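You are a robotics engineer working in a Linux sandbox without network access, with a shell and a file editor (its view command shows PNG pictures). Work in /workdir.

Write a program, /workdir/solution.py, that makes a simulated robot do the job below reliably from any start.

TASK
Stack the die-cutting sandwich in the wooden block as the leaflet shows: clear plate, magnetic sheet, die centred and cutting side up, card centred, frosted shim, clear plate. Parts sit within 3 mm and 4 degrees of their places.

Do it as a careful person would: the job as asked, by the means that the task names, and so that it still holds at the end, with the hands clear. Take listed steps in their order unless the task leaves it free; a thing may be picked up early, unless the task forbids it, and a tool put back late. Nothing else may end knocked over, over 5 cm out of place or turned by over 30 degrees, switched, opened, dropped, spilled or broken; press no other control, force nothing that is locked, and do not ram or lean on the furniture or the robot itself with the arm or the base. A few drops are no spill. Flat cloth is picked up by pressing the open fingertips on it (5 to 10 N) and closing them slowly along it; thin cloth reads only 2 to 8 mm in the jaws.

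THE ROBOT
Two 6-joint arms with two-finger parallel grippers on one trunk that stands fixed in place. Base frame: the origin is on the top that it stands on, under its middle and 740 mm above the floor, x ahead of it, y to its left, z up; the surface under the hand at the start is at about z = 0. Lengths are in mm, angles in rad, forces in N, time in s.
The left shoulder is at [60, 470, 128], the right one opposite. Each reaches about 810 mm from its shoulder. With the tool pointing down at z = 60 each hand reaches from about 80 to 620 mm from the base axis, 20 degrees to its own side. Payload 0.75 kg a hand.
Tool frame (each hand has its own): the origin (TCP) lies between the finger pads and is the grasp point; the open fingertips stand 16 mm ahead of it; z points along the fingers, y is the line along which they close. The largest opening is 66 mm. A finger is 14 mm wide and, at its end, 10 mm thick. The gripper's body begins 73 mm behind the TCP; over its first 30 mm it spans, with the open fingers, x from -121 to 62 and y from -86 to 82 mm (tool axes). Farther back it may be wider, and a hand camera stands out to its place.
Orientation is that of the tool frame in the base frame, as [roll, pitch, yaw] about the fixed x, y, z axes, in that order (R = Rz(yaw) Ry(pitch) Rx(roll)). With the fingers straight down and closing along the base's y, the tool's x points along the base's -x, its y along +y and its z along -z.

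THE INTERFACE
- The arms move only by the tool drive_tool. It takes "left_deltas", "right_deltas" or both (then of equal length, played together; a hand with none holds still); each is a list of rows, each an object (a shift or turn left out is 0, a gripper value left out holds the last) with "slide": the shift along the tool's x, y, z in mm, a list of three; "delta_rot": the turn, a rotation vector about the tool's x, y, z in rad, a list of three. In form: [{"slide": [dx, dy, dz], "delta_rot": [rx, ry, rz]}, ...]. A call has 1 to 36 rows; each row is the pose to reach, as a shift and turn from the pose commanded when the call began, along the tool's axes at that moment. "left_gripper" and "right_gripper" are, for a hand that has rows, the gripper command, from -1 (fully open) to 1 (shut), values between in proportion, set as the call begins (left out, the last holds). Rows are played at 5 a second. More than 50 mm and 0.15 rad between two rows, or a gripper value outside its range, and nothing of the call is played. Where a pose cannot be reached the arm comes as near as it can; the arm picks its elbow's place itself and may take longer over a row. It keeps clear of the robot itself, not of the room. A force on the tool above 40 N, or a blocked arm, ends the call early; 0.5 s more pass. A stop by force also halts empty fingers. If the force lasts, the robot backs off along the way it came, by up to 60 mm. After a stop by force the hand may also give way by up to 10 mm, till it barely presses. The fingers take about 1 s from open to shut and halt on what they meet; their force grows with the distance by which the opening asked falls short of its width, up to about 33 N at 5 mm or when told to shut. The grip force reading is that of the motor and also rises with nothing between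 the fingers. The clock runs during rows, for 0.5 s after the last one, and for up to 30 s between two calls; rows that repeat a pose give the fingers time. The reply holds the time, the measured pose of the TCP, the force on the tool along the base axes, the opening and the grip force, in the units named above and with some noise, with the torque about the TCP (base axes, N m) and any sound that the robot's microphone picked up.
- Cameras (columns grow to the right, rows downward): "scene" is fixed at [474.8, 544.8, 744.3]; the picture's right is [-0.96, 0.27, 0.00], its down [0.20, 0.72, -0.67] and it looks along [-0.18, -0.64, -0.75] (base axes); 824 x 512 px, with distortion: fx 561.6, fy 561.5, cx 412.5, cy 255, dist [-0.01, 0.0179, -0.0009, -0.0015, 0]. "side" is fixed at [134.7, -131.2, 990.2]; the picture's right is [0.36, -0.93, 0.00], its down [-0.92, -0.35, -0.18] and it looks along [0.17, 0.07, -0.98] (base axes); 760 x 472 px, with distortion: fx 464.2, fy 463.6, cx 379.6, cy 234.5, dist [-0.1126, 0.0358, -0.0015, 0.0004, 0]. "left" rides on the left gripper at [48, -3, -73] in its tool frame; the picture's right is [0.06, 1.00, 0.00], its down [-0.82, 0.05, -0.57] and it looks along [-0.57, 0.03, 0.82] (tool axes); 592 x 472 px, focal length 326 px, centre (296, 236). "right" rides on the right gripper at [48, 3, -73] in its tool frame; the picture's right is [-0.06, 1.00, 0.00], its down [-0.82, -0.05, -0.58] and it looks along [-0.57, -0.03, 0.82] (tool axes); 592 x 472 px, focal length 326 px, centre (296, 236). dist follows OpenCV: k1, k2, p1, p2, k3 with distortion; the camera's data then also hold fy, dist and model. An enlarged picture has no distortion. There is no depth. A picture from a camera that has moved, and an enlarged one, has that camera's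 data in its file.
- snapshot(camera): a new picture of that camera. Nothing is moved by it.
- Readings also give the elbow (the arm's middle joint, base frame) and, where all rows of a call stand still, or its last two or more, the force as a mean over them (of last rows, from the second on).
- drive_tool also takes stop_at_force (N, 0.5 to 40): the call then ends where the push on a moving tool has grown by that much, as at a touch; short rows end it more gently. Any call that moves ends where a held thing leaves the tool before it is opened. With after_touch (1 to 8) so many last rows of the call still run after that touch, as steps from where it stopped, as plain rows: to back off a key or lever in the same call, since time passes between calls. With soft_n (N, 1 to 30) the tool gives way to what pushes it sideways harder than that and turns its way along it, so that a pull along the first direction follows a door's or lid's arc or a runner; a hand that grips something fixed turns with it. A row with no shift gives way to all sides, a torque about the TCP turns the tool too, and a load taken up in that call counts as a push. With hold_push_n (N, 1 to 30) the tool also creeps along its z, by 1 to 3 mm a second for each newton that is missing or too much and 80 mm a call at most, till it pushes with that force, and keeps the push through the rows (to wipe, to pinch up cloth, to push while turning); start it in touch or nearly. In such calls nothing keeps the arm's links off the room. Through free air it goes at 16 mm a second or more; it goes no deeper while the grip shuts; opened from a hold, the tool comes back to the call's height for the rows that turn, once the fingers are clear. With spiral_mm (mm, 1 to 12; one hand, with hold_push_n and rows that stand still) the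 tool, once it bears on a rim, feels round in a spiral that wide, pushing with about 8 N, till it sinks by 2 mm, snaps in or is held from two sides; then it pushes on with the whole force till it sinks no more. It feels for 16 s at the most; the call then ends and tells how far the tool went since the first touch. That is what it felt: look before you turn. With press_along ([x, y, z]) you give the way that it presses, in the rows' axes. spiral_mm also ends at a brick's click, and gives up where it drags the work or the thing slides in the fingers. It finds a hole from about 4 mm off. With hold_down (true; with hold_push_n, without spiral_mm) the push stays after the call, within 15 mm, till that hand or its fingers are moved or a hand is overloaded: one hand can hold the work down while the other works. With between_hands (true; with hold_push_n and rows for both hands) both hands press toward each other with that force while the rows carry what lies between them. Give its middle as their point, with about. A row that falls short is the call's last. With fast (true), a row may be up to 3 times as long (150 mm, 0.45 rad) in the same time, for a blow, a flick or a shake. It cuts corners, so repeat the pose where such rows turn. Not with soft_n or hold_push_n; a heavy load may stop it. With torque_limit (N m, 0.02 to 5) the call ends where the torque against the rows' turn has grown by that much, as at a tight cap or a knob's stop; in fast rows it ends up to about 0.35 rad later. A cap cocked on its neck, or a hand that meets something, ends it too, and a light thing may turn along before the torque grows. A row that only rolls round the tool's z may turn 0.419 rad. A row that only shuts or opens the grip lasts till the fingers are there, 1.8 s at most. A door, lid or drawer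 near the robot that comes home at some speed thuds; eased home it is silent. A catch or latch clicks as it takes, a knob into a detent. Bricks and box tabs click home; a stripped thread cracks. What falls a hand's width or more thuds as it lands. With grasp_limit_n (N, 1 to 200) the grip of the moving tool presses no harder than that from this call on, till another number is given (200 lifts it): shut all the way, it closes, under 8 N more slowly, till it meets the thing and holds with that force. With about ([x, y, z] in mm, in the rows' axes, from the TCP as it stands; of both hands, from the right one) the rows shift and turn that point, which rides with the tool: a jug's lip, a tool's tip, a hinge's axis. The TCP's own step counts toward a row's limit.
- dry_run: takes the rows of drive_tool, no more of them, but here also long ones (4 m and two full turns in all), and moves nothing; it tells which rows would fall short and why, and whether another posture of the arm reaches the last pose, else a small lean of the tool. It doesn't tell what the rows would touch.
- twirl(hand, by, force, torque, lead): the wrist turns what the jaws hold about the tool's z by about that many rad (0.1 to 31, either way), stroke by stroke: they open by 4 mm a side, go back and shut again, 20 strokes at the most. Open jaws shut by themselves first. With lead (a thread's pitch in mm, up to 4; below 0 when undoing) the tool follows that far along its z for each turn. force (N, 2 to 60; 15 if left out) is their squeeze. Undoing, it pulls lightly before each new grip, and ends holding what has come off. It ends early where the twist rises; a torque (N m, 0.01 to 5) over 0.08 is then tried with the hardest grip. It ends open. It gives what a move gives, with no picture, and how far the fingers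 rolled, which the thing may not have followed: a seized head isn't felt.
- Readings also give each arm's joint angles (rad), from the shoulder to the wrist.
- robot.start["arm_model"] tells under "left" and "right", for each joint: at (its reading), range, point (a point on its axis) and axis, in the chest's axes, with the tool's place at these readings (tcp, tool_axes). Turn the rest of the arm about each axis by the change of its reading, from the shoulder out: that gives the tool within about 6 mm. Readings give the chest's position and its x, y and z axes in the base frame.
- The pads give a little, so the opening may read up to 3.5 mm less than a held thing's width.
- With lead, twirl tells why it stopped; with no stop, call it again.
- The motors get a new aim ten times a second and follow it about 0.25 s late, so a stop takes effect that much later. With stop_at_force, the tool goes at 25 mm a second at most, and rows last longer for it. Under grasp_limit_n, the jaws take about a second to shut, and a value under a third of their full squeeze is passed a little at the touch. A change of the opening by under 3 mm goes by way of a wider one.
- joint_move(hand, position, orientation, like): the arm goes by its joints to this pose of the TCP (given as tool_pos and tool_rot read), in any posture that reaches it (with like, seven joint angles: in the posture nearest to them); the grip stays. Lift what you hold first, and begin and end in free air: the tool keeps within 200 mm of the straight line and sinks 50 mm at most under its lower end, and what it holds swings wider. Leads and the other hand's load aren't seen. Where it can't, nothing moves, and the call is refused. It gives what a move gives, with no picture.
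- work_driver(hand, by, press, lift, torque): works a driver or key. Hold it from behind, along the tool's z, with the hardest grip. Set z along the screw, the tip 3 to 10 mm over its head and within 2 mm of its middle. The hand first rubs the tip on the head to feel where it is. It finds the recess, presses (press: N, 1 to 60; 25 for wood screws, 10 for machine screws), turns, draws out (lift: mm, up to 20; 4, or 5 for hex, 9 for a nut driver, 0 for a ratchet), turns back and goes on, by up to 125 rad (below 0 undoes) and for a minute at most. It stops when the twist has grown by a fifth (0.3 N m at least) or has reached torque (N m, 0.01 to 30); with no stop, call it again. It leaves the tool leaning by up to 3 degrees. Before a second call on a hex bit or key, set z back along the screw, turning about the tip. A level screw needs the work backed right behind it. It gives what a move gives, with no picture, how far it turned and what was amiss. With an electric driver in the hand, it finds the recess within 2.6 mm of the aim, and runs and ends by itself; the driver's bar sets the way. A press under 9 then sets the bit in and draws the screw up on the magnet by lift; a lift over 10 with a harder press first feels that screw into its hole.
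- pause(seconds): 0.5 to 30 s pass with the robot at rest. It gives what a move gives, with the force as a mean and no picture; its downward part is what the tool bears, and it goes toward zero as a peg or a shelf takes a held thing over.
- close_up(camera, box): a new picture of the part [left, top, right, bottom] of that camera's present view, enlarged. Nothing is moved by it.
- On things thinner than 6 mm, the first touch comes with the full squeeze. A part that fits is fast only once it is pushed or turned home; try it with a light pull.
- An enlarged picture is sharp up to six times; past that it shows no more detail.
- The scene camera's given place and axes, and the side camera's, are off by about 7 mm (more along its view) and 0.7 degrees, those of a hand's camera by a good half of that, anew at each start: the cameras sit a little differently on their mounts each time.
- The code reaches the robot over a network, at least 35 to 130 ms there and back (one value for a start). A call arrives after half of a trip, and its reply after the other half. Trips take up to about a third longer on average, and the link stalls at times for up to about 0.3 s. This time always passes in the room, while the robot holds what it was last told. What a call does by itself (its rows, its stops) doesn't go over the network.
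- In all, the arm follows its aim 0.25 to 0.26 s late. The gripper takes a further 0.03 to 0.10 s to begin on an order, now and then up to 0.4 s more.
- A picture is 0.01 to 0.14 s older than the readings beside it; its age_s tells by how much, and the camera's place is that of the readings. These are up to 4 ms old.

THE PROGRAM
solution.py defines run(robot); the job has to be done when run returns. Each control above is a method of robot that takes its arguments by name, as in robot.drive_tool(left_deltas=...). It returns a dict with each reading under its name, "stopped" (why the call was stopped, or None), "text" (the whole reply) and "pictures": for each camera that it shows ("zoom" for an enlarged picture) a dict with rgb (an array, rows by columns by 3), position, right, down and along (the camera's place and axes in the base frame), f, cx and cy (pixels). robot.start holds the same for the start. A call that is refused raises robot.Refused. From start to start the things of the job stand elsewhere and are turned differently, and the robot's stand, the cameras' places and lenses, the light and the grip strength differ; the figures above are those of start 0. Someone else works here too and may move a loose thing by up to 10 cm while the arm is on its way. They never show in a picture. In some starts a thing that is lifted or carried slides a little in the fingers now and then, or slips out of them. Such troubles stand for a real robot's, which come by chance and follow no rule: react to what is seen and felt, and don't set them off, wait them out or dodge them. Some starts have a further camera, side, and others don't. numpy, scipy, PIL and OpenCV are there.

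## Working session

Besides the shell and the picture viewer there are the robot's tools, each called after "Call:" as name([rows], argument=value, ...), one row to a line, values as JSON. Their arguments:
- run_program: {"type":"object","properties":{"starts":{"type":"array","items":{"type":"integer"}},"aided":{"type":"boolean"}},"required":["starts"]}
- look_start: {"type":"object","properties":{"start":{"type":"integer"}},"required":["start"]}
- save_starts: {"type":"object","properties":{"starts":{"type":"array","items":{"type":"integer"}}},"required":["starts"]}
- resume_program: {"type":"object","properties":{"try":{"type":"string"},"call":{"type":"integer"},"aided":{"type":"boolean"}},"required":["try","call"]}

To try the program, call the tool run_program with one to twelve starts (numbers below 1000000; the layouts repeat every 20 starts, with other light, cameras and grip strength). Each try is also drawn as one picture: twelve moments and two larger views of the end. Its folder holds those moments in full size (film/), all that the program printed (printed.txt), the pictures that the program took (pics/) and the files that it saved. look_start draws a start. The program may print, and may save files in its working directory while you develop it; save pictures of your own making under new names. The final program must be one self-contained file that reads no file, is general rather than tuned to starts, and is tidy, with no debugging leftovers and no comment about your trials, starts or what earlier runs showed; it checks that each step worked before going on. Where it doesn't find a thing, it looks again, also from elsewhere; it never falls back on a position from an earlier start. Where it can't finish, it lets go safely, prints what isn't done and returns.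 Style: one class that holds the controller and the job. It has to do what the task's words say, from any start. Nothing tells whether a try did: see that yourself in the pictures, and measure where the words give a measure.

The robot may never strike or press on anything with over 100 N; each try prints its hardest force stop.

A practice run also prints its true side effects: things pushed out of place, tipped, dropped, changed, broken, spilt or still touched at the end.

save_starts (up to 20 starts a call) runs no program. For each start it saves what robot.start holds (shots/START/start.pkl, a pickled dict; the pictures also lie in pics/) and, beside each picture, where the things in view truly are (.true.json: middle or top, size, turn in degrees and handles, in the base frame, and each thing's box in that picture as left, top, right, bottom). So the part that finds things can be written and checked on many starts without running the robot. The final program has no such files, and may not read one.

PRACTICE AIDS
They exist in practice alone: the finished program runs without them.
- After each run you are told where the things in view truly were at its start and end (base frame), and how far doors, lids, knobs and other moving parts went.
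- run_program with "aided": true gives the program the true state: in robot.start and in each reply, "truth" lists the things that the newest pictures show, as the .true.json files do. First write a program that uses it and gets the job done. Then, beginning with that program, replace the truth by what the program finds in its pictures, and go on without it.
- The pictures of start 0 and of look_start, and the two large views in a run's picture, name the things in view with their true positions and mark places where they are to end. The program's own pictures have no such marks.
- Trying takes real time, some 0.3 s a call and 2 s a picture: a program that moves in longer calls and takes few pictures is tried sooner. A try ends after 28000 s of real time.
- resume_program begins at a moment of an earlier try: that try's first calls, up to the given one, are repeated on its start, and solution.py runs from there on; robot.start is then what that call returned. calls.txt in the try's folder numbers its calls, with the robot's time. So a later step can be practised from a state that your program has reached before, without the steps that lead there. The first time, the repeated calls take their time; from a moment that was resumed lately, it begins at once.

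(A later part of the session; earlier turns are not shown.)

```bash
cd /workdir && ls && wc -l geo.py vis.py head.py arms.py tail.py harness.py && cat tr.sh sm.sh exp.sh build.sh
```

```text
an1.py
an10.py
an11.py
an12.py
an13.py
an14.py
an15.py
an16.py
an17.py
an18.py
an19.py
an2.py
an20.py
an3.py
an4.py
an5.py
an6.py
an7.py
an8.py
an9.py
arms.py
arms_v3.py
arms_v4.py
arms_v5.py
arms_v6.py
build.sh
core.py
dev.py
die.py
drop.py
e1.py
e2.py
e3.py
e4.py
e5.py
e6.py
e7.py
e8.py
exp.sh
exp2.py
exp3.py
exp4.py
exp_common.py
geo.py
geo_v5.py
geo_v6.py
grid.py
h2.py
harness.py
head.py
head_v3.py
head_v4.py
head_v5.py
head_v6.py
job.py
job_v1.py
job_v2.py
lib.py
mk.sh
mont.py
off.py
pics
rep.py
resume.sh
runs
shots
sm.sh
solution.py
start0
stop_die.py
t1.py
t10.py
t11.py
t12.py
t13.py
t14.py
t15.py
t16.py
t17.py
t18.py
t19.py
t2.py
t20.py
t21.py
t22.py
t23.py
t24.py
t25.py
t26.py
t27.py
t28.py
t29.py
t3.py
t30.py
t31.py
t32.py
t33.py
t34.py
t35.py
t36.py
t37.py
t38.py
t39.py
t4.py
t40.py
t41.py
t42.py
t43.py
t5.py
t6.py
t7.py
t8.py
t9.py
tail.py
tail_v3.py
tail_v4.py
tail_v5.py
tail_v6.py
tmp
tr.sh
vis.py
vis_v2.py
vis_v3.py
vis_v4.py
vis_v5.py
vis_v6.py
  223 geo.py
  405 vis.py
   62 head.py
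  234 arms.py
  541 tail.py
  129 harness.py
 1594 total
#!/bin/bash
# usage: tr.sh run [from [to]]
cat runs/$1/trace.txt | grep -v "glide\|survey\|^  File\|^    [a-z~^]" | sed 's/ run / /; s/True //; s/  */ /g; s/\[ /[/g; s/; the commanded pose is now the measured one//' | cut -c1-150 | awk -v a=${2-0} -v b=${3-9999} '{ if ($1+0>0) t=$1+0; if (t>=a && t<=b) print }'
#!/bin/bash
for r in "$@"; do echo "== $r $(tail -1 runs/$r/calls.txt | cut -d' ' -f1-3)"; grep -h "TROUBLE\|OFFSET.*False\|FOUND\|DRAG\|not done\|Error" runs/$r/trace.txt | grep -v "TROUBLE dropped" | sed 's/  */ /g; s/\[ /[/g; s/; the commanded pose is now the measured one//; s/TROUBLE the \(left\|right\) arm was stopped: stopped in row/STOP/; s/TROUBLE injected drop/drop/' | cut -c1-110 | uniq | head -${N-40}; done
#!/bin/bash
cd /workdir; cat head.py arms.py tail.py > job.py; cat geo.py vis.py job.py harness.py $1 > solution.py; python -c "import ast;ast.parse(open('solution.py').read())"
#!/bin/bash
cd /workdir; cat head.py arms.py tail.py > job.py; cat geo.py vis.py job.py ${1-harness.py} > solution.py; python -c "import ast;ast.parse(open('solution.py').read())"; wc -l solution.py
```

```bash
cd /workdir && cat geo.py vis.py
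```

```text
import functools
import itertools

import cv2
import numpy as np
from scipy.optimize import linprog
from scipy.signal import fftconvolve
from scipy.spatial.transform import Rotation

HANDS = ("left", "right")
JOINTS = [0, 1, 3, 4, 5, 6]
DOWN = np.diag([-1.0, 1.0, -1.0])
TIP_IN_TOOL = (3.0, 0.0, 16.0)
FULL_GAP = 66.0
MAT_COLOUR = np.array([70, 125, 92])
FINGER_OUTLINE = np.array([[10.9, 15.0, -30], [4.9, 1.9, 0], [4.9, -0.15, 0], [-4.9, -0.15, 0], [-23.1, 5.0, -50]])


def turn(w):
    return Rotation.from_rotvec(w).as_matrix()


def frame(R=np.eye(3), p=(0, 0, 0)):
    T = np.eye(4)
    T[:3, :3], T[:3, 3] = R, p
    return T


def shift(x=0.0, y=0.0, z=0.0):
    return frame(p=(x, y, z))


def level(x, y, z, yaw):
    return frame(turn([0, 0, yaw]), (x, y, z))


def inverse(T):
    return frame(T[:3, :3].T, -T[:3, :3].T @ T[:3, 3])


def carry(T, points):
    return np.asarray(points) @ T[:3, :3].T + T[:3, 3]


def yaw_of(T):
    return np.arctan2(T[1, 0], T[0, 0])


def wrap(angle, period=2 * np.pi):
    return (angle + period / 2) % period - period / 2


def unit(v):
    return v / np.maximum(np.linalg.norm(v, axis=-1, keepdims=True), 1e-9)


def twist(A, B):
    """Shift and turn, along the common axes, that lead from pose A to pose B."""
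    return np.r_[B[:3, 3] - A[:3, 3], Rotation.from_matrix(B[:3, :3] @ A[:3, :3].T).as_rotvec()]


def nudged(T, step):
    return frame(turn(step[3:]) @ T[:3, :3], T[:3, 3] + step[:3])


def ramp(value, none, full):
    return np.clip((value - none) / (full - none), 0, 1)


def camera_frame(pic):
    u, _, vt = np.linalg.svd(np.c_[pic["right"], pic["down"], pic["along"]])
    return frame(u @ vt, pic["position"])


def pixels(pic, points):
    """Picture places of points given in the camera's frame."""
    return points[..., :2] / np.maximum(points[..., 2:], 1.0) * pic["f"] + (pic["cx"], pic["cy"])


def sample(image, uv):
    uv = (uv - 0.5).astype(np.float32)
    return cv2.remap(image, uv[..., 0], uv[..., 1], cv2.INTER_LINEAR, borderMode=cv2.BORDER_REPLICATE)


def mat_colour(rgb):
    r, g, b = cv2.split(rgb.astype(np.float32) + 4)
    green = (g > 1.3 * r) & (g > 1.04 * b) & (g > 40)
    return np.median(rgb[green], axis=0) if green.sum() > 500 else MAT_COLOUR


def mat_mask(rgb):
    """Where the mat shows, whatever the camera's colour cast."""
    r, g, b = cv2.split((cv2.GaussianBlur(rgb.astype(np.float32), (0, 0), 1.0) + 4) * MAT_COLOUR / mat_colour(rgb))
    return (g > 1.12 * r) & (g > 1.08 * b) & (g > 25) & (g - b > 0.3 * (g - r))


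def grid_marks(pic, sigma=1.3):
    """Points on the mat's printed lines: their rays, the normals of their lines' planes of sight, their contrast."""
    mat = cv2.morphologyEx(mat_mask(pic["rgb"]).astype(np.uint8), cv2.MORPH_CLOSE, np.ones((3, 3)))
    mat = cv2.erode(mat, np.ones((7, 7)), borderValue=0) > 0
    grey = np.log(pic["rgb"].astype(np.float32) @ np.float32([0.4, 0.4, 0.2]) + 10)
    x = np.arange(-6.0, 7.0)
    g0 = np.exp(-x * x / 2 / sigma ** 2)
    g0 /= g0.sum()
    g1, g2 = x * g0 / sigma ** 2, (x * x - x * x @ g0) * g0 / sigma ** 4
    gx, gy, xx, yy, xy = (cv2.sepFilter2D(grey, -1, a, b) for a, b in ((g1, g0), (g0, g1), (g2, g0), (g0, g2), (g1, g1)))
    spread = np.hypot((xx - yy) / 2, xy)
    across, along = spread - (xx + yy) / 2, -spread - (xx + yy) / 2
    weight = np.maximum(across, 0) ** 2
    angle = 0.5 * np.arctan2(*(cv2.GaussianBlur(weight * m, (0, 0), 1.5) for m in (-2 * xy, yy - xx)))
    nx, ny = np.cos(angle), np.sin(angle)
    crest = (gx * nx + gy * ny) / np.maximum(across, 1e-6)
    on = mat & (across > 0.003) & (np.abs(along) < 0.4 * across) & (np.abs(crest) < 0.6)
    v, u = np.nonzero(on)
    nx, ny, crest = nx[on], ny[on], crest[on]
    rays = np.c_[(u + 0.5 + crest * nx - pic["cx"]) / pic["f"], (v + 0.5 + crest * ny - pic["cy"]) / pic["f"], np.ones(len(u))]
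    return rays, unit(np.cross(rays, np.c_[-ny, nx, np.zeros(len(u))])), across[on]


def camera_on_grid(pic, guess):
    """The camera's pose over the mat's 10 mm grid (every fifth line bold) that is nearest to the guess, or None."""
    rays, planes, contrast = grid_marks(pic)
    if len(rays) < 400:
        return None
    trust = np.minimum(contrast / np.percentile(contrast, 80), 1.0)
    R = guess[:3, :3]
    for scale in (0.15, 0.1, 0.06, 0.04, 0.03, 0.03, 0.02, 0.02):
        normals = planes @ R.T
        axis = np.argmax(np.abs(normals[:, :2]), axis=1)
        runs = np.eye(3)[1 - axis]
        miss, J = (normals * runs).sum(1), np.cross(normals, runs)
        w = trust / (1 + (miss / scale) ** 2) ** 2
        R = turn(-np.linalg.solve(J.T @ (J * w[:, None]) + 1e-3 * np.eye(3), J.T @ (w * miss))) @ R
    keep = (np.abs(miss) < 0.1) & (unit(rays @ R.T)[:, 2] < -0.3)
    rays, axis, trust, contrast = rays[keep], axis[keep], trust[keep], contrast[keep]
    if np.bincount(axis, minlength=2).min() < 80:
        return None
    each = np.arange(len(axis))
    w = trust * unit(rays @ R.T)[:, 2] ** 4
    turns = turn(np.mgrid[-6:7, -6:7, -4:5].reshape(3, -1).T * 0.012) @ R
    heights, slopes = guess[2, 3] + np.arange(-22, 22, 0.5), np.arange(-400, 401) / 200
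    counts = [np.bincount(np.rint(np.clip(-200 * d[each, axis] / d[:, 2], -400, 400)).astype(int) + 400 + 801 * axis, w, 1602)
              for d in (rays @ each_turn.T for each_turn in turns)]
    waves = np.reshape(counts, (-1, 2, 801)) @ np.exp(0.2j * np.pi * np.outer(slopes, heights))
    k, best = np.unravel_index(np.argmax(np.abs(waves).sum(1)), (len(turns), len(heights)))
    p, R = np.r_[-np.angle(waves[k, :, best]) * 5 / np.pi, heights[best]], turns[k]
    for scale in (2, 1.5, 1.5, 1, 1, 1, 0.7, 0.7, 0.7, 0.7):
        d = rays @ R.T
        reach = -p[2] / d[:, 2]
        place = p[axis] + d[each, axis] * reach
        pull = np.eye(3)[axis] - np.outer(d[each, axis] / d[:, 2], (0, 0, 1))
        mm_per_px = np.linalg.norm((pull @ R)[:, :2], axis=1) * reach / pic["f"]
        miss = wrap(place, 10) / mm_per_px
        J = np.c_[pull, np.cross(d * reach[:, None], pull)] / mm_per_px[:, None]
        w = trust / (1 + (miss / scale) ** 2) ** 2
        step = -np.linalg.solve(J.T @ (J * w[:, None]) + np.diag([1e-3] * 3 + [10.0] * 3), J.T @ (w * miss))
        p, R = p + step[:3], turn(step[3:]) @ R
    fits = np.abs(miss) < 0.8
    if fits.mean() < 0.72:
        return None
    line, ink = np.round(place / 10).astype(int), np.log(contrast * mm_per_px)
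    for i in (0, 1):
        own = fits & (axis == i)
        ids, counts = np.unique(line[own], return_counts=True)
        ids, counts = ids[counts >= 8], counts[counts >= 8]
        if len(ids) < 4:
            return None
        bold = np.array([np.median(ink[own & (line == k)]) for k in ids])
        bold -= [np.median(bold[np.abs(ids - k) <= 3]) for k in ids]
        votes = np.bincount(ids % 5, bold * np.sqrt(5 * counts / counts.sum()), minlength=5)
        clear = votes.max() - np.sort(votes)[-2] > 0.5
        p[i] = guess[i, 3] + wrap(p[i] - 10 * np.argmax(votes) - guess[i, 3], 50 if clear else 10)
    return frame(R, p)


def finger_edges(gap):
    """Points on both fingers' outlines in the tip frame, with the outline's direction there."""
    points, runs = [], []
    for side in (-1, 1):
        corners = (FINGER_OUTLINE + (0, gap / 2, 0)) * (1, side, 1)
        for i, count in ((0, 16), (2, 8), (3, 16)):
            points.append(corners[i] + np.outer(np.linspace(0.12, 0.88, count), corners[i + 1] - corners[i]))
            runs.append(np.tile(-side * unit(corners[i + 1] - corners[i]), (count, 1)))
    return np.vstack(points), np.vstack(runs)


def camera_on_hand(pic, nominal, gap):
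    """The camera's pose in the tip frame, from where it sees the fingers, or None."""
    points, runs = finger_edges(gap)
    green = pic["rgb"][..., 1].astype(np.float32)

    def outline(step):
        T = inverse(nudged(nominal, step))
        uv = pixels(pic, carry(T, points))
        t = unit(pixels(pic, carry(T, points + 0.1 * runs)) - uv)
        return uv, np.c_[t[:, 1], -t[:, 0]]

    def slopes(step):
        return np.array([outline(step + 1e-4 * e)[0] - outline(step)[0] for e in np.eye(6)]) / 1e-4

    step = np.zeros(6)
    uv, normal = outline(step)
    tries = np.mgrid[-11:12, -11:12, -11:12].reshape(3, -1).T * 1.2
    moved = uv + np.einsum("ki,inj->knj", tries, slopes(step)[:3])
    soft = cv2.GaussianBlur(np.log(green + 10), (0, 0), 2)
    score = np.clip(sample(soft, moved + 4 * normal) - sample(soft, moved - 4 * normal), -0.5, 0.6).mean(1)
    step[:3] = tries[np.argmax(score - 2e-4 * (tries ** 2).sum(1))]
    sharp = cv2.GaussianBlur(green, (0, 0), 0.7)
    prior = np.diag(np.array([4, 4, 4, 0.005, 0.005, 0.005]) ** -2.0)
    for span in (12, 6, 3, 2, 2):
        uv, normal = outline(step)
        offsets = np.arange(-span - 1, span + 1.01, 0.125)
        profile = sample(sharp, uv[:, None] + normal[:, None] * offsets[:, None])
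        rise = profile[:, 16:] - profile[:, :-16]
        miss = offsets[8:-8][rise.argmax(1)]
        J = (slopes(step) * normal).sum(2).T
        change = np.zeros(6)
        for _ in range(4):
            w = (rise.max(1) > 8) / (1 + ((miss - J @ change) / (0.4 * span)) ** 2) / 0.16
            change = np.linalg.solve(J.T @ (J * w[:, None]) + prior, J.T @ (w * miss) - prior @ step)
        step += change
    fits = (rise.max(1) > 8) & (np.abs(miss) < 0.8)
    return nudged(nominal, step) if fits.mean() > 0.8 else None


SIZE = {"plate": (152, 56, 3), "magnet": (152, 56, 1), "die": (42, 42, 2), "card": (76, 52, 1), "shim": (152, 56, 1),
        "block": (190, 84, 43)}
BLOCK_BOXES = [((-95, -42, 0), (95, 42, 16)), ((-76, -21, 16), (76, 21, 26)),
               ((76.8, -37.8, 16), (90.8, 37.8, 43)), ((61, 28.8, 16), (76.8, 37.8, 43))]
BLOCK_EDGES = [((63, 37.8, 43), (89, 37.8, 43)), ((90.8, 1, 43), (90.8, 36, 43)), ((63, 31.8, 43), (78, 31.8, 43)),
               ((79.8, 1, 43), (79.8, 30, 43)), ((61, 33, 43), (61, 37, 43)), ((2, 41.65, 15.65), (90, 41.65, 15.65)),
               ((94.65, 1, 15.65), (94.65, 38, 15.65)), ((61, 37.8, 20), (61, 37.8, 41)), ((90.8, 37.8, 20), (90.8, 37.8, 41))]
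MIRRORS = np.array([(1, 1, 1), (-1, 1, 1), (1, -1, 1), (-1, -1, 1)])
MAT_HALF = np.array([150, 310, 4.5])
RISER = 8.0
DIE_DISC = np.hypot(*np.mgrid[-24:25, -24:25]) < 24.5


def boxes(kind, pose, margin=0.0):
    """The solid parts of a thing, each as the pose of its middle and its half size."""
    if kind == "block":
        corners = {tuple(np.sort(np.array(box) * m, axis=0).ravel()) for box in BLOCK_BOXES for m in MIRRORS}
        corners = [np.reshape(c, (2, 3)) for c in corners]
    else:
        corners = [np.array([(-0.5, -0.5, 0), (0.5, 0.5, 1)]) * SIZE[kind]]
    return [(pose @ shift(*c.mean(0)), (c[1] - c[0]) / 2 + margin) for c in corners]


def risers(kind, home):
    """The small blocks on which a part lies at first."""
    apart, length, width = {"die": (0, 22, 22), "card": (20, 8, 32)}.get(kind, (45, 10, 36))
    return [(home @ shift(side * apart, 0, -RISER / 2), np.array([length, width, RISER]) / 2) for side in (-1, 1)]


def crossing(solid, start, way):
    """At which multiples of their ways some lines enter and leave a solid."""
    pose, half = solid
    start, way = carry(inverse(pose), start), way @ pose[:3, :3] + 1e-9
    a, b = (-half - start) / way, (half - start) / way
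    return np.minimum(a, b).max(-1), np.maximum(a, b).min(-1)


def heights(solids, points, margin=0.0):
    """The height of the highest solid, or else of the table, within a margin round each point's plumb line."""
    top = np.full(points.shape[:-1], -2 * MAT_HALF[2])
    for pose, half in solids:
        enter, leave = crossing((pose, half + (margin, margin, 0)), points * (1, 1, 0), np.array([0, 0, 1.0]))
        top = np.where(enter < leave, np.maximum(top, leave), top)
    return top


def resting(kind, pose, solids):
    """The pose in which a thing comes to lie when it is let down on the solids at this place."""
    flat = level(*pose[:2, 3], 0, yaw_of(pose))
    if kind == "block":
        return flat
    points = np.mgrid[-1:1:31j, -1:1:15j, 0:1].reshape(3, -1).T * (np.array(SIZE[kind]) / 2 - 1.5)
    points = points[np.linalg.norm(points, axis=1) < (20 if kind == "die" else np.inf)]
    dx, dy, z = linprog([0, 0, 1], -(points + (0, 0, 1)), -heights(solids, carry(flat, points)), bounds=(None, None)).x
    return flat @ frame(turn([np.arctan(dy), -np.arctan(dx), 0]), (0, 0, z))


def outline(kind, eye):
    """Points on the edges of a thing as seen from eye (its own frame), with the edges' directions."""
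    length, width, height = SIZE[kind]
    if kind == "die":
        radial = np.array([(np.cos(angle), np.sin(angle), 0) for angle in np.arange(24) * np.pi / 12])
        return length / 2 * radial + (0, 0, 1), np.cross(radial, (0, 0, 1))
    u, v = length / 2, width / 2
    lines = [((1, v, height), (u - 6, v, height), 3.0), ((u, v - 6, height), (u, 0.75, height), 1.5)]
    if kind == "block":
        lines = [(a, b, 4.0 if b[0] - a[0] > 50 else 2.0) for a, b in BLOCK_EDGES]
    points, runs = [], []
    for (a, b, pitch), m in itertools.product(lines, MIRRORS):
        way = np.subtract(b, a)
        points.append(np.linspace(a, b, int(np.linalg.norm(way) / pitch) + 1) * m)
        runs.append(np.tile(-unit(way) * m * m.prod(), (len(points[-1]), 1)))
    points, runs = np.vstack(points), np.vstack(runs)
    if kind != "block":
        points[(np.cross(runs, (0, 0, 1)) * (eye - points)).sum(1) > 0, 2] = 0
    return points, runs


def in_sight(pic, points, solids=()):
    """Which points lie in the picture, hidden neither by the solids nor by the fingers."""
    seen = carry(inverse(pic["pose"]), points)
    uv = pixels(pic, seen)
    clear = (seen[:, 2] > 20) & (uv > 3).all(1) & (uv < np.subtract(pic["rgb"].shape[1::-1], 3)).all(1)
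    for solid in solids:
        enter, leave = crossing(solid, pic["pose"][:3, 3], points - pic["pose"][:3, 3])
        clear &= enter >= np.minimum(leave, 1)
    for side in (-1, 1) if "mount" in pic else ():
        rim = carry(inverse(pic["mount"]), (FINGER_OUTLINE + (0, pic["gap"] / 2, 0)) * (1, side, 1))
        walls = side * unit(np.cross(rim[[0, 2, 3]], rim[[1, 3, 4]]))
        clear &= (unit(seen) @ walls.T).max(1) > 0.015
    return clear


def tones(pic):
    """Lightness, redness and blueness of each pixel, as logarithms relative to the mat's colour."""
    if "tones" not in pic:
        usual = mat_colour(pic.get("whole", pic["rgb"]))
        r, g, b = cv2.split(np.log((cv2.GaussianBlur(pic["rgb"].astype(np.float32), (0, 0), 0.8) + 3) / np.float32(usual + 3)))
        pic["tones"] = cv2.merge([g, r - g, b - g])
    return pic["tones"]


def likeness(kind, tone):
    """How much, from 0 to 1, these tones look like a thing of this kind."""
    light, red, blue = np.moveaxis(tone, -1, 0)
    if kind == "block":
        return ramp(red - blue, 0.25, 0.8) * ramp(red, 0.2, 0.45)
    if kind == "card":
        return ramp(blue - 0.5 * red, 0.08, 0.2) * ramp(red, 0.45, 0.25) * ramp(light, -0.7, -0.3)
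< truncated lines 335-377 >
...nzero(reach)] * (1, 1, 1, 0.05, 0.05, 0.05)
    pattern, step = die_pattern(0.0)[DIE_DISC], np.zeros(len(free))

    def misfit(change):
        patches = [die_patch(pic, pose @ nudged(np.eye(4), (step + change) @ free), 24)[DIE_DISC] for pic in pics]
        return np.concatenate([pattern - A @ np.linalg.solve(A.T @ A + 0.5 * np.eye(3), A.T @ pattern) for A in patches])

    for _ in range(10):
        J = np.array([misfit(0.2 * e) - misfit(-0.2 * e) for e in np.eye(len(free))]).T / 0.4
        step -= np.clip(np.linalg.solve(J.T @ J + 1e-4 * np.eye(len(free)), J.T @ misfit(0)), -2, 2)
    explained = max(1 - (misfit(0) ** 2).sum() / len(pics), 0)
    return pose @ nudged(np.eye(4), step @ free), (np.sqrt(explained) - 0.3) / 0.55


def edge_strength(pic, kind, uv, normal, offsets, veiled):
    """How much of an edge of this kind of thing lies at each offset (pixels, outward) from each place."""
    def across(image, gap):
        places = [uv[:, None] + normal[:, None] * (offsets + side * gap)[:, None] for side in (-1, 1)]
        along = np.c_[-normal[:, 1], normal[:, 0]][:, None]
        return [sum(sample(image, p + k * along) for k in (-1.5, 0, 1.5)) / 3 for p in places]

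    if "soft" not in pic:
        pic["soft"] = cv2.GaussianBlur(pic["rgb"].astype(np.float32), (0, 0), 0.8)
    if veiled:
        light, red, _ = np.moveaxis(np.subtract(*across(cv2.GaussianBlur(tones(pic), (0, 0), 1.0), 1.5)), -1, 0)
        return np.maximum(-red, 0) * (np.abs(light) < 0.08) / 0.012
    if kind == "plate":
        inner, outer = across(tones(pic), 1.5)
        wide = np.mean([np.subtract(*across(tones(pic), gap))[..., 2] for gap in (3.0, 4.5, 6.0)], axis=0)
        bluer = (inner - outer)[..., 2] * np.clip(0.1 + wide / 0.06, 0.1, 1) / 0.04
        dimmer = np.minimum((outer - inner)[..., 0] / 0.1, 1.5) * ramp(outer[..., 0], 0.2, 0.4) * ramp(inner[..., 0], -0.05, 0.1)
        return np.maximum(np.maximum(bluer, dimmer), 0)
    inner, outer = across(tones(pic), 2.5)
    belongs = 1.0 if kind == "block" else 0.15 + 0.85 * likeness(kind, inner)
    inner, outer = across(pic["soft"], 1.0)
    return belongs * np.linalg.norm(inner - outer, axis=-1) / 22


def fit(pics, kind, pose, reach, solids=(), veiled=False, either_side=False):
    """The pose, within reach (shift and turn along the thing's own axes), at which its edges meet the pictures' best,
    and the share of the edges in sight that do so."""
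    if kind == "die":
        return fit_die(pics, pose, reach)
    reach, free = np.array(reach, float), np.nonzero(reach)[0]
    rng = np.random.default_rng(0)

    def placed(step):
        return pose @ nudged(np.eye(4), step)

    def observe(step, span, pitch):
        rows, T = [], placed(step)
        for pic in pics:
            view = inverse(pic["pose"]) @ T
            points, runs = outline(kind, inverse(view)[:3, 3])
            keep = in_sight(pic, carry(T, points), list(solids) + (boxes(kind, T, -0.3) if kind == "block" else []))
            points, runs = points[keep], runs[keep]
            uv = pixels(pic, carry(view, points))
            t = unit(pixels(pic, carry(view, points + 0.1 * runs)) - uv)
            normal = np.c_[-t[:, 1], t[:, 0]]
            J = np.array([((pixels(pic, carry(inverse(pic["pose"]) @ placed(step + 1e-4 * e), points)) - uv) * normal).sum(1) / 1e-4
                          for e in np.eye(6)[free]]).T
            if kind == "plate":
                rim = np.abs(((pixels(pic, carry(view, points + (0, 0, 3))) - uv) * normal).sum(1, keepdims=True))
                uv = uv + normal * np.clip(1.1 - 0.2 * rim, 0, 1)  # a narrow rim blurs outward
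            if keep.any():
                rows.append((edge_strength(pic, kind, uv, normal, np.arange(-span, span + 0.01, pitch), veiled), J, np.rint(runs[:, 0])))
        return [np.concatenate(column) for column in zip(*rows)] if sum(len(row[1]) for row in rows) >= 20 else None

    step = np.zeros(6)
    for share in (1.0, 0.25):
        seen = observe(step, 90, 1.0)
        if seen is None:
            return pose, 0.0
        strength, J, _ = seen
        strength = np.tanh(strength / 1.5)
        tries = rng.uniform(-1, 1, (12000, len(free))) * reach[free] * share
        for blur, scatter in ((2.0, 0.1), (1.2, 0.04), (0.6, 0.015), (0.3, 0.0)):
            table = cv2.GaussianBlur(strength, (0, 1), blur)
            at = np.clip(np.rint(tries @ J.T).astype(int) + 90, 0, 180)
            score = table[np.arange(len(J)), at].mean(1) - 0.02 * (((tries + step[free]) / reach[free]) ** 2).mean(1)
            best = tries[np.argsort(-score)[:150]]
            tries = np.vstack([best, np.repeat(best, 20, 0) + rng.normal(0, scatter, (3000, len(free))) * reach[free] * share])
        step[free] += best[0]
    prior = np.diag(reach[free] ** -2.0)
    for span in (3.0, 2.5, 2.0, 2.0):
        seen = observe(step, span, 0.125)
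        if seen is None:
            return pose, 0.0
        strength, J, side = seen
        miss, peak = strength.argmax(1) * 0.125 - span, np.tanh(strength.max(1) / 1.5)
        peak[np.abs(miss) > span - 0.1] = 0
        change = np.zeros(len(free))
        for _ in range(5):
            w = peak ** 2 / (1 + ((miss - J @ change) / (0.3 * span)) ** 2) ** 2
            change = np.linalg.solve(J.T @ (J * w[:, None]) + prior, J.T @ (w * miss) - prior @ step[free])
        step[free] += change
    met = (peak > 0.3) & (np.abs(miss - J @ change) < (1.6 if kind == "plate" else 1.2))
    groups = [side == 0, side != 0] if either_side or kind in ("block", "plate") else [side == 0, side > 0, side < 0]
    return placed(step), min(met[group].sum() / max(group.sum(), 10) for group in groups)


def flattened(pic, middle, radius, z, solids=(), pitch=2.0):
    """The picture's tones laid on a level square, which of them are in sight, and their places."""
    axis = np.arange(-radius, radius + 0.1, pitch)
    places = np.dstack([*np.meshgrid(middle[0] + axis, middle[1] + axis), np.full((len(axis),) * 2, z)])
    seen = in_sight(pic, places.reshape(-1, 3), solids).reshape(places.shape[:2])
    return sample(tones(pic), pixels(pic, carry(inverse(pic["pose"]), places))), seen, places


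def is_green(tone):
    return (np.abs(tone) < (0.9, 0.25, 0.18)).all(-1)


def mat_pose(pic, middle):
    """The middle and turn of the mat, or None."""
    tone, seen, places = flattened(pic, middle, 560, 0.0)
    _, labels, stats, _ = cv2.connectedComponentsWithStats(cv2.morphologyEx(np.uint8(seen & is_green(tone)), cv2.MORPH_OPEN, np.ones((3, 3))))
    mat = (labels > 0) & (stats[labels, -1] > 1500)
    if mat.sum() < 10000:
        return None
    centre, _, angle = cv2.minAreaRect(np.float32(places[mat, :2]))
    return level(*centre, 0, wrap(np.radians(angle), np.pi / 2))


def grid_repeat(pic):
    """The shift, by whole bold squares of the grid, that brings the green in a picture best within the mat's outline."""
    tone, seen, places = flattened(pic, np.zeros(2), 520, 0.0, pitch=5.0)
    green, places = is_green(tone)[seen], places[seen]
    steps = np.mgrid[-100:101:50, -200:201:50, 0:1].reshape(3, -1).T
    return min(steps, key=lambda step: (green != (np.abs(places + step) < MAT_HALF).all(1)).sum())


def search(pic, kind, middle, radius, z, solids=()):
    """The likeliest level poses of a thing within radius of a place, each with its score."""
    height = SIZE[kind][2]
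    tone, seen, places = flattened(pic, middle, radius + SIZE[kind][0] / 2 + 10, z + height / 2, solids)
    like = likeness(kind, tone)
    if kind == "plate":
        seen &= cv2.erode(((np.abs(tone[..., 1]) < 0.42) & (np.abs(tone[..., 2]) < 0.22)).astype(np.uint8), np.ones((3, 3))) > 0
        like = 3 * (like - 0.2)
    like, seen = (like * seen).astype(np.float32), seen.astype(np.float32)
    sight = np.r_[middle[:2], z] - pic["pose"][:3, 3]
    cube = np.array(list(itertools.product((-1, 1), repeat=3)))
    yaws, scores = np.arange(0, np.pi, np.pi / 30)[:1 if kind == "die" else None], []
    half_span = int(0.3 * SIZE[kind][0] + (26 if kind == "block" else 10))
    for yaw in yaws:
        shape = np.zeros((2 * half_span + 1,) * 2, np.uint8)
        for pose, half in boxes(kind, level(0, 0, -height / 2, yaw)):
            corners = carry(pose, outline(kind, sight)[0] - (0, 0, 1) if kind == "die" else cube * half)
            corners = (corners - np.outer(corners[:, 2] / sight[2], sight))[:, :2] / 2 + half_span
            cv2.fillConvexPoly(shape, cv2.convexHull(np.int32(corners * 16)), 1, shift=4)
        ring = np.float32(cv2.dilate(shape, np.ones((9, 9))) - shape)
        inside = np.float32(shape - cv2.erode(shape, np.ones((9, 9))) if kind in ("block", "plate") else shape)
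        within, around, known = (cv2.filter2D(image, -1, k / k.sum(), borderType=cv2.BORDER_CONSTANT)
                                 for image, k in ((like, inside), (like, ring), (seen, ring)))
        scores.append(within - np.maximum(around, 0) / np.maximum(known, 0.5))
    best, turned = np.max(scores, 0), yaws[np.argmax(scores, 0)]
    best[np.linalg.norm(places[..., :2] - middle[:2], axis=-1) > radius] = -1
    found = []
    for _ in range(4):
        at = np.unravel_index(np.argmax(best), best.shape)
        found.append((best[at], level(*places[at][:2], z, turned[at])))
        best[np.linalg.norm(places - places[at], axis=-1) < 50] = -1
    return found


def edge_tables(pic, kind):
    """For 24 outward directions, how much of an edge of this kind of thing lies at each place along and across them."""
    if kind not in pic:
        centre, steps = np.array([pic["cx"], pic["cy"]]), np.arange(-390, 390)
        normals = [np.array([np.cos(angle), np.sin(angle)]) for angle in np.arange(24) * np.pi / 12]
        tables = [edge_strength(pic, kind, centre + np.outer(steps[::3], (-n[1], n[0])), np.tile(n, (260, 1)), steps, False) for n in normals]
        pic[kind] = np.uint8(255 * np.tanh(np.float32(tables) / 1.5))
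    return pic[kind]


def hunt(pics, kind, middle, radius, solids, screens, allowed):
    """The likeliest poses, level or leaning, of a part that has fallen within radius of a place, the best first."""
    rng, span = np.random.default_rng(0), radius + 100
    grid = np.mgrid[-span:span:3, -span:span:3, 1:66:8].transpose(1, 2, 3, 0) + (*middle[:2], 0)
    relief = heights(solids, grid[:, :, 0], -1.0)
    in_view = [in_sight(pic, grid.reshape(-1, 3), screens).reshape(grid.shape[:3]) for pic in pics]
    half = np.array(SIZE[kind]) / 2
    under = np.mgrid[-1:1:11j, -1:1:5j, 0:1].reshape(3, -1).T * half
    points, runs = (column[::4] for column in outline(kind, (0, 0, 1000)))

    def placed(states, own):
        return np.float32(own) @ np.float32(Rotation.from_euler("xyz", states[:, 3:]).as_matrix()).transpose(0, 2, 1) + np.float32(states[:, None, :3])

    def cells(places):
        return tuple(np.clip(np.rint((places[..., i] - grid[0, 0, 0, i]) / pitch).astype(int), 0, grid.shape[i] - 1) for i, pitch in enumerate((3, 3, 8)))

    def gaps(states):
        places = placed(states, under)
        return places[..., 2] - relief[cells(places)[:2]]

    def score(states, blur):
        places, total = placed(states, np.vstack([points, points + runs])), 0.0
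        for pic, visible in zip(pics, in_view):
            uv, ahead = np.split(pixels(pic, carry(inverse(pic["pose"]), places)) - (pic["cx"], pic["cy"]), 2, axis=1)
            k = np.rint(np.arctan2((ahead - uv)[..., 0], (uv - ahead)[..., 1]) * 12 / np.pi).astype(int) % 24
            turned = (uv[..., 0] + 1j * uv[..., 1]) * np.exp(-1j * np.pi / 12 * np.arange(24))[k] + 390.5 + 391.5j
            table = cv2.dilate(edge_tables(pic, kind).reshape(-1, 780), np.ones((1, 2 * int(blur) + 1)))
            table = cv2.GaussianBlur(table, (0, 1), blur).reshape(24, 260, 780)
            met = table[k, np.clip(turned.imag / 3, 0, 259).astype(int), np.clip(turned.real, 0, 779).astype(int)]
            total += np.where(visible[cells(places[:, :len(points)])], met, 64).mean(1) / 255
        return total / len(pics) - 0.02 * np.clip(np.abs(gaps(states).min(1)) - 3, 0, 6)

    states = rng.uniform(-1, 1, (int(2.5 * radius ** 2) + 4000, 6)) * (radius, radius, 0, 0, 0, np.pi / 2) + (*middle[:2], 0, 0, 0, 0)
    for softness in np.geomspace(12, 0.5, 14):
        gap = gaps(states)
        weight = np.exp((gap.min(1, keepdims=True) - gap) / softness)
        support = weight @ under[:, :2] / weight.sum(1, keepdims=True)
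        states[:, [4, 3]] += np.clip(2 * softness * support / half[:2] ** 2 * (-1, 1), -0.25, 0.25)
    states[:, 2] -= gaps(states).min(1)
    states = np.vstack([states, (states * (1, 1, 0, 0, 0, 1))[states[:, 2] > 1][::3]])
    states = states[np.argsort(-score(states, 5.0))]
    states = states[np.sort(np.unique(np.floor(states / (14, 14, 14, 9, 9, 0.3)), axis=0, return_index=True)[1])[:200]]
    for blur in (4.0, 4.0, 3.0, 3.0, 2.0, 2.0, 2.0, 1.5, 1.5, 1.0, 1.0, 1.0):
        steps = rng.normal(0, 0.7 * blur, (len(states), 40, 6)) * (rng.random((len(states), 40, 6)) < 0.6)
        steps[:, 0] = 0
        tries = states[:, None] + steps / (1, 1, 1.5, half[1], 1.5 * half[0], half[0])
        scores = score(tries.reshape(-1, 6), blur).reshape(-1, 40)
        states = tries[np.arange(len(tries)), scores.argmax(1)]
    found = []
    for i in np.argsort(-scores.max(1)):
        pose = frame(Rotation.from_euler("xyz", states[i, 3:]).as_matrix(), states[i, :3])
        if allowed(pose) and all(np.linalg.norm(twist(pose, other)[:3]) > 8 for _, other in found):
            found.append((scores[i].max(), pose))
    return found[:4]


def hunt_die(pic, middle, radius, screens):
    """The likeliest poses, level or leaning, of the die within radius of a place, each with its score."""
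    eye = pic["pose"][:3, 3]
    tilts = [turn(angle * np.array([np.cos(way), np.sin(way), 0])) for angle, count in ((0, 1), (0.4, 6), (0.8, 12))
             for way in np.arange(count) * 2 * np.pi / count]
    spots = [pose[:3, 3] for _, pose in search(pic, "die", middle, radius, 14, screens)[:2] + [die_near(pic, level(*middle[:2], 14, 0), radius, 6)]]
    return [max((die_near(pic, frame(tilt, spot + (eye - spot) * (z - 14) / (eye[2] - 14)), 8, 6) for z in (2, 16, 30) for tilt in tilts),
                key=lambda option: option[0]) for spot in spots]


def rim_shows(pic, seat):
    """Whether a clear plate lies in this seat on the shim: its far rim then shows as a dim bluish band past the shim's end."""
    places = np.mgrid[66:81:0.25, -18:19:2, 3:4][..., 0].transpose(1, 2, 0)
    if (inverse(seat) @ pic["pose"])[0, 3] > 0:
        places = places * (-1, 1, 1)
    places = carry(seat, places)
    profile = sample(tones(pic), pixels(pic, carry(inverse(pic["pose"]), places))).mean(1)
    light, red, blue = (profile - profile[0]).T
    band = 66 + np.nonzero((blue > -0.08) & (light + 2 * red < -0.25))[0] / 4
    return in_sight(pic, places.reshape(-1, 3)).mean() > 0.9 and len(band) >= 4 and abs(band[-1] - 76) < 2.3
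```

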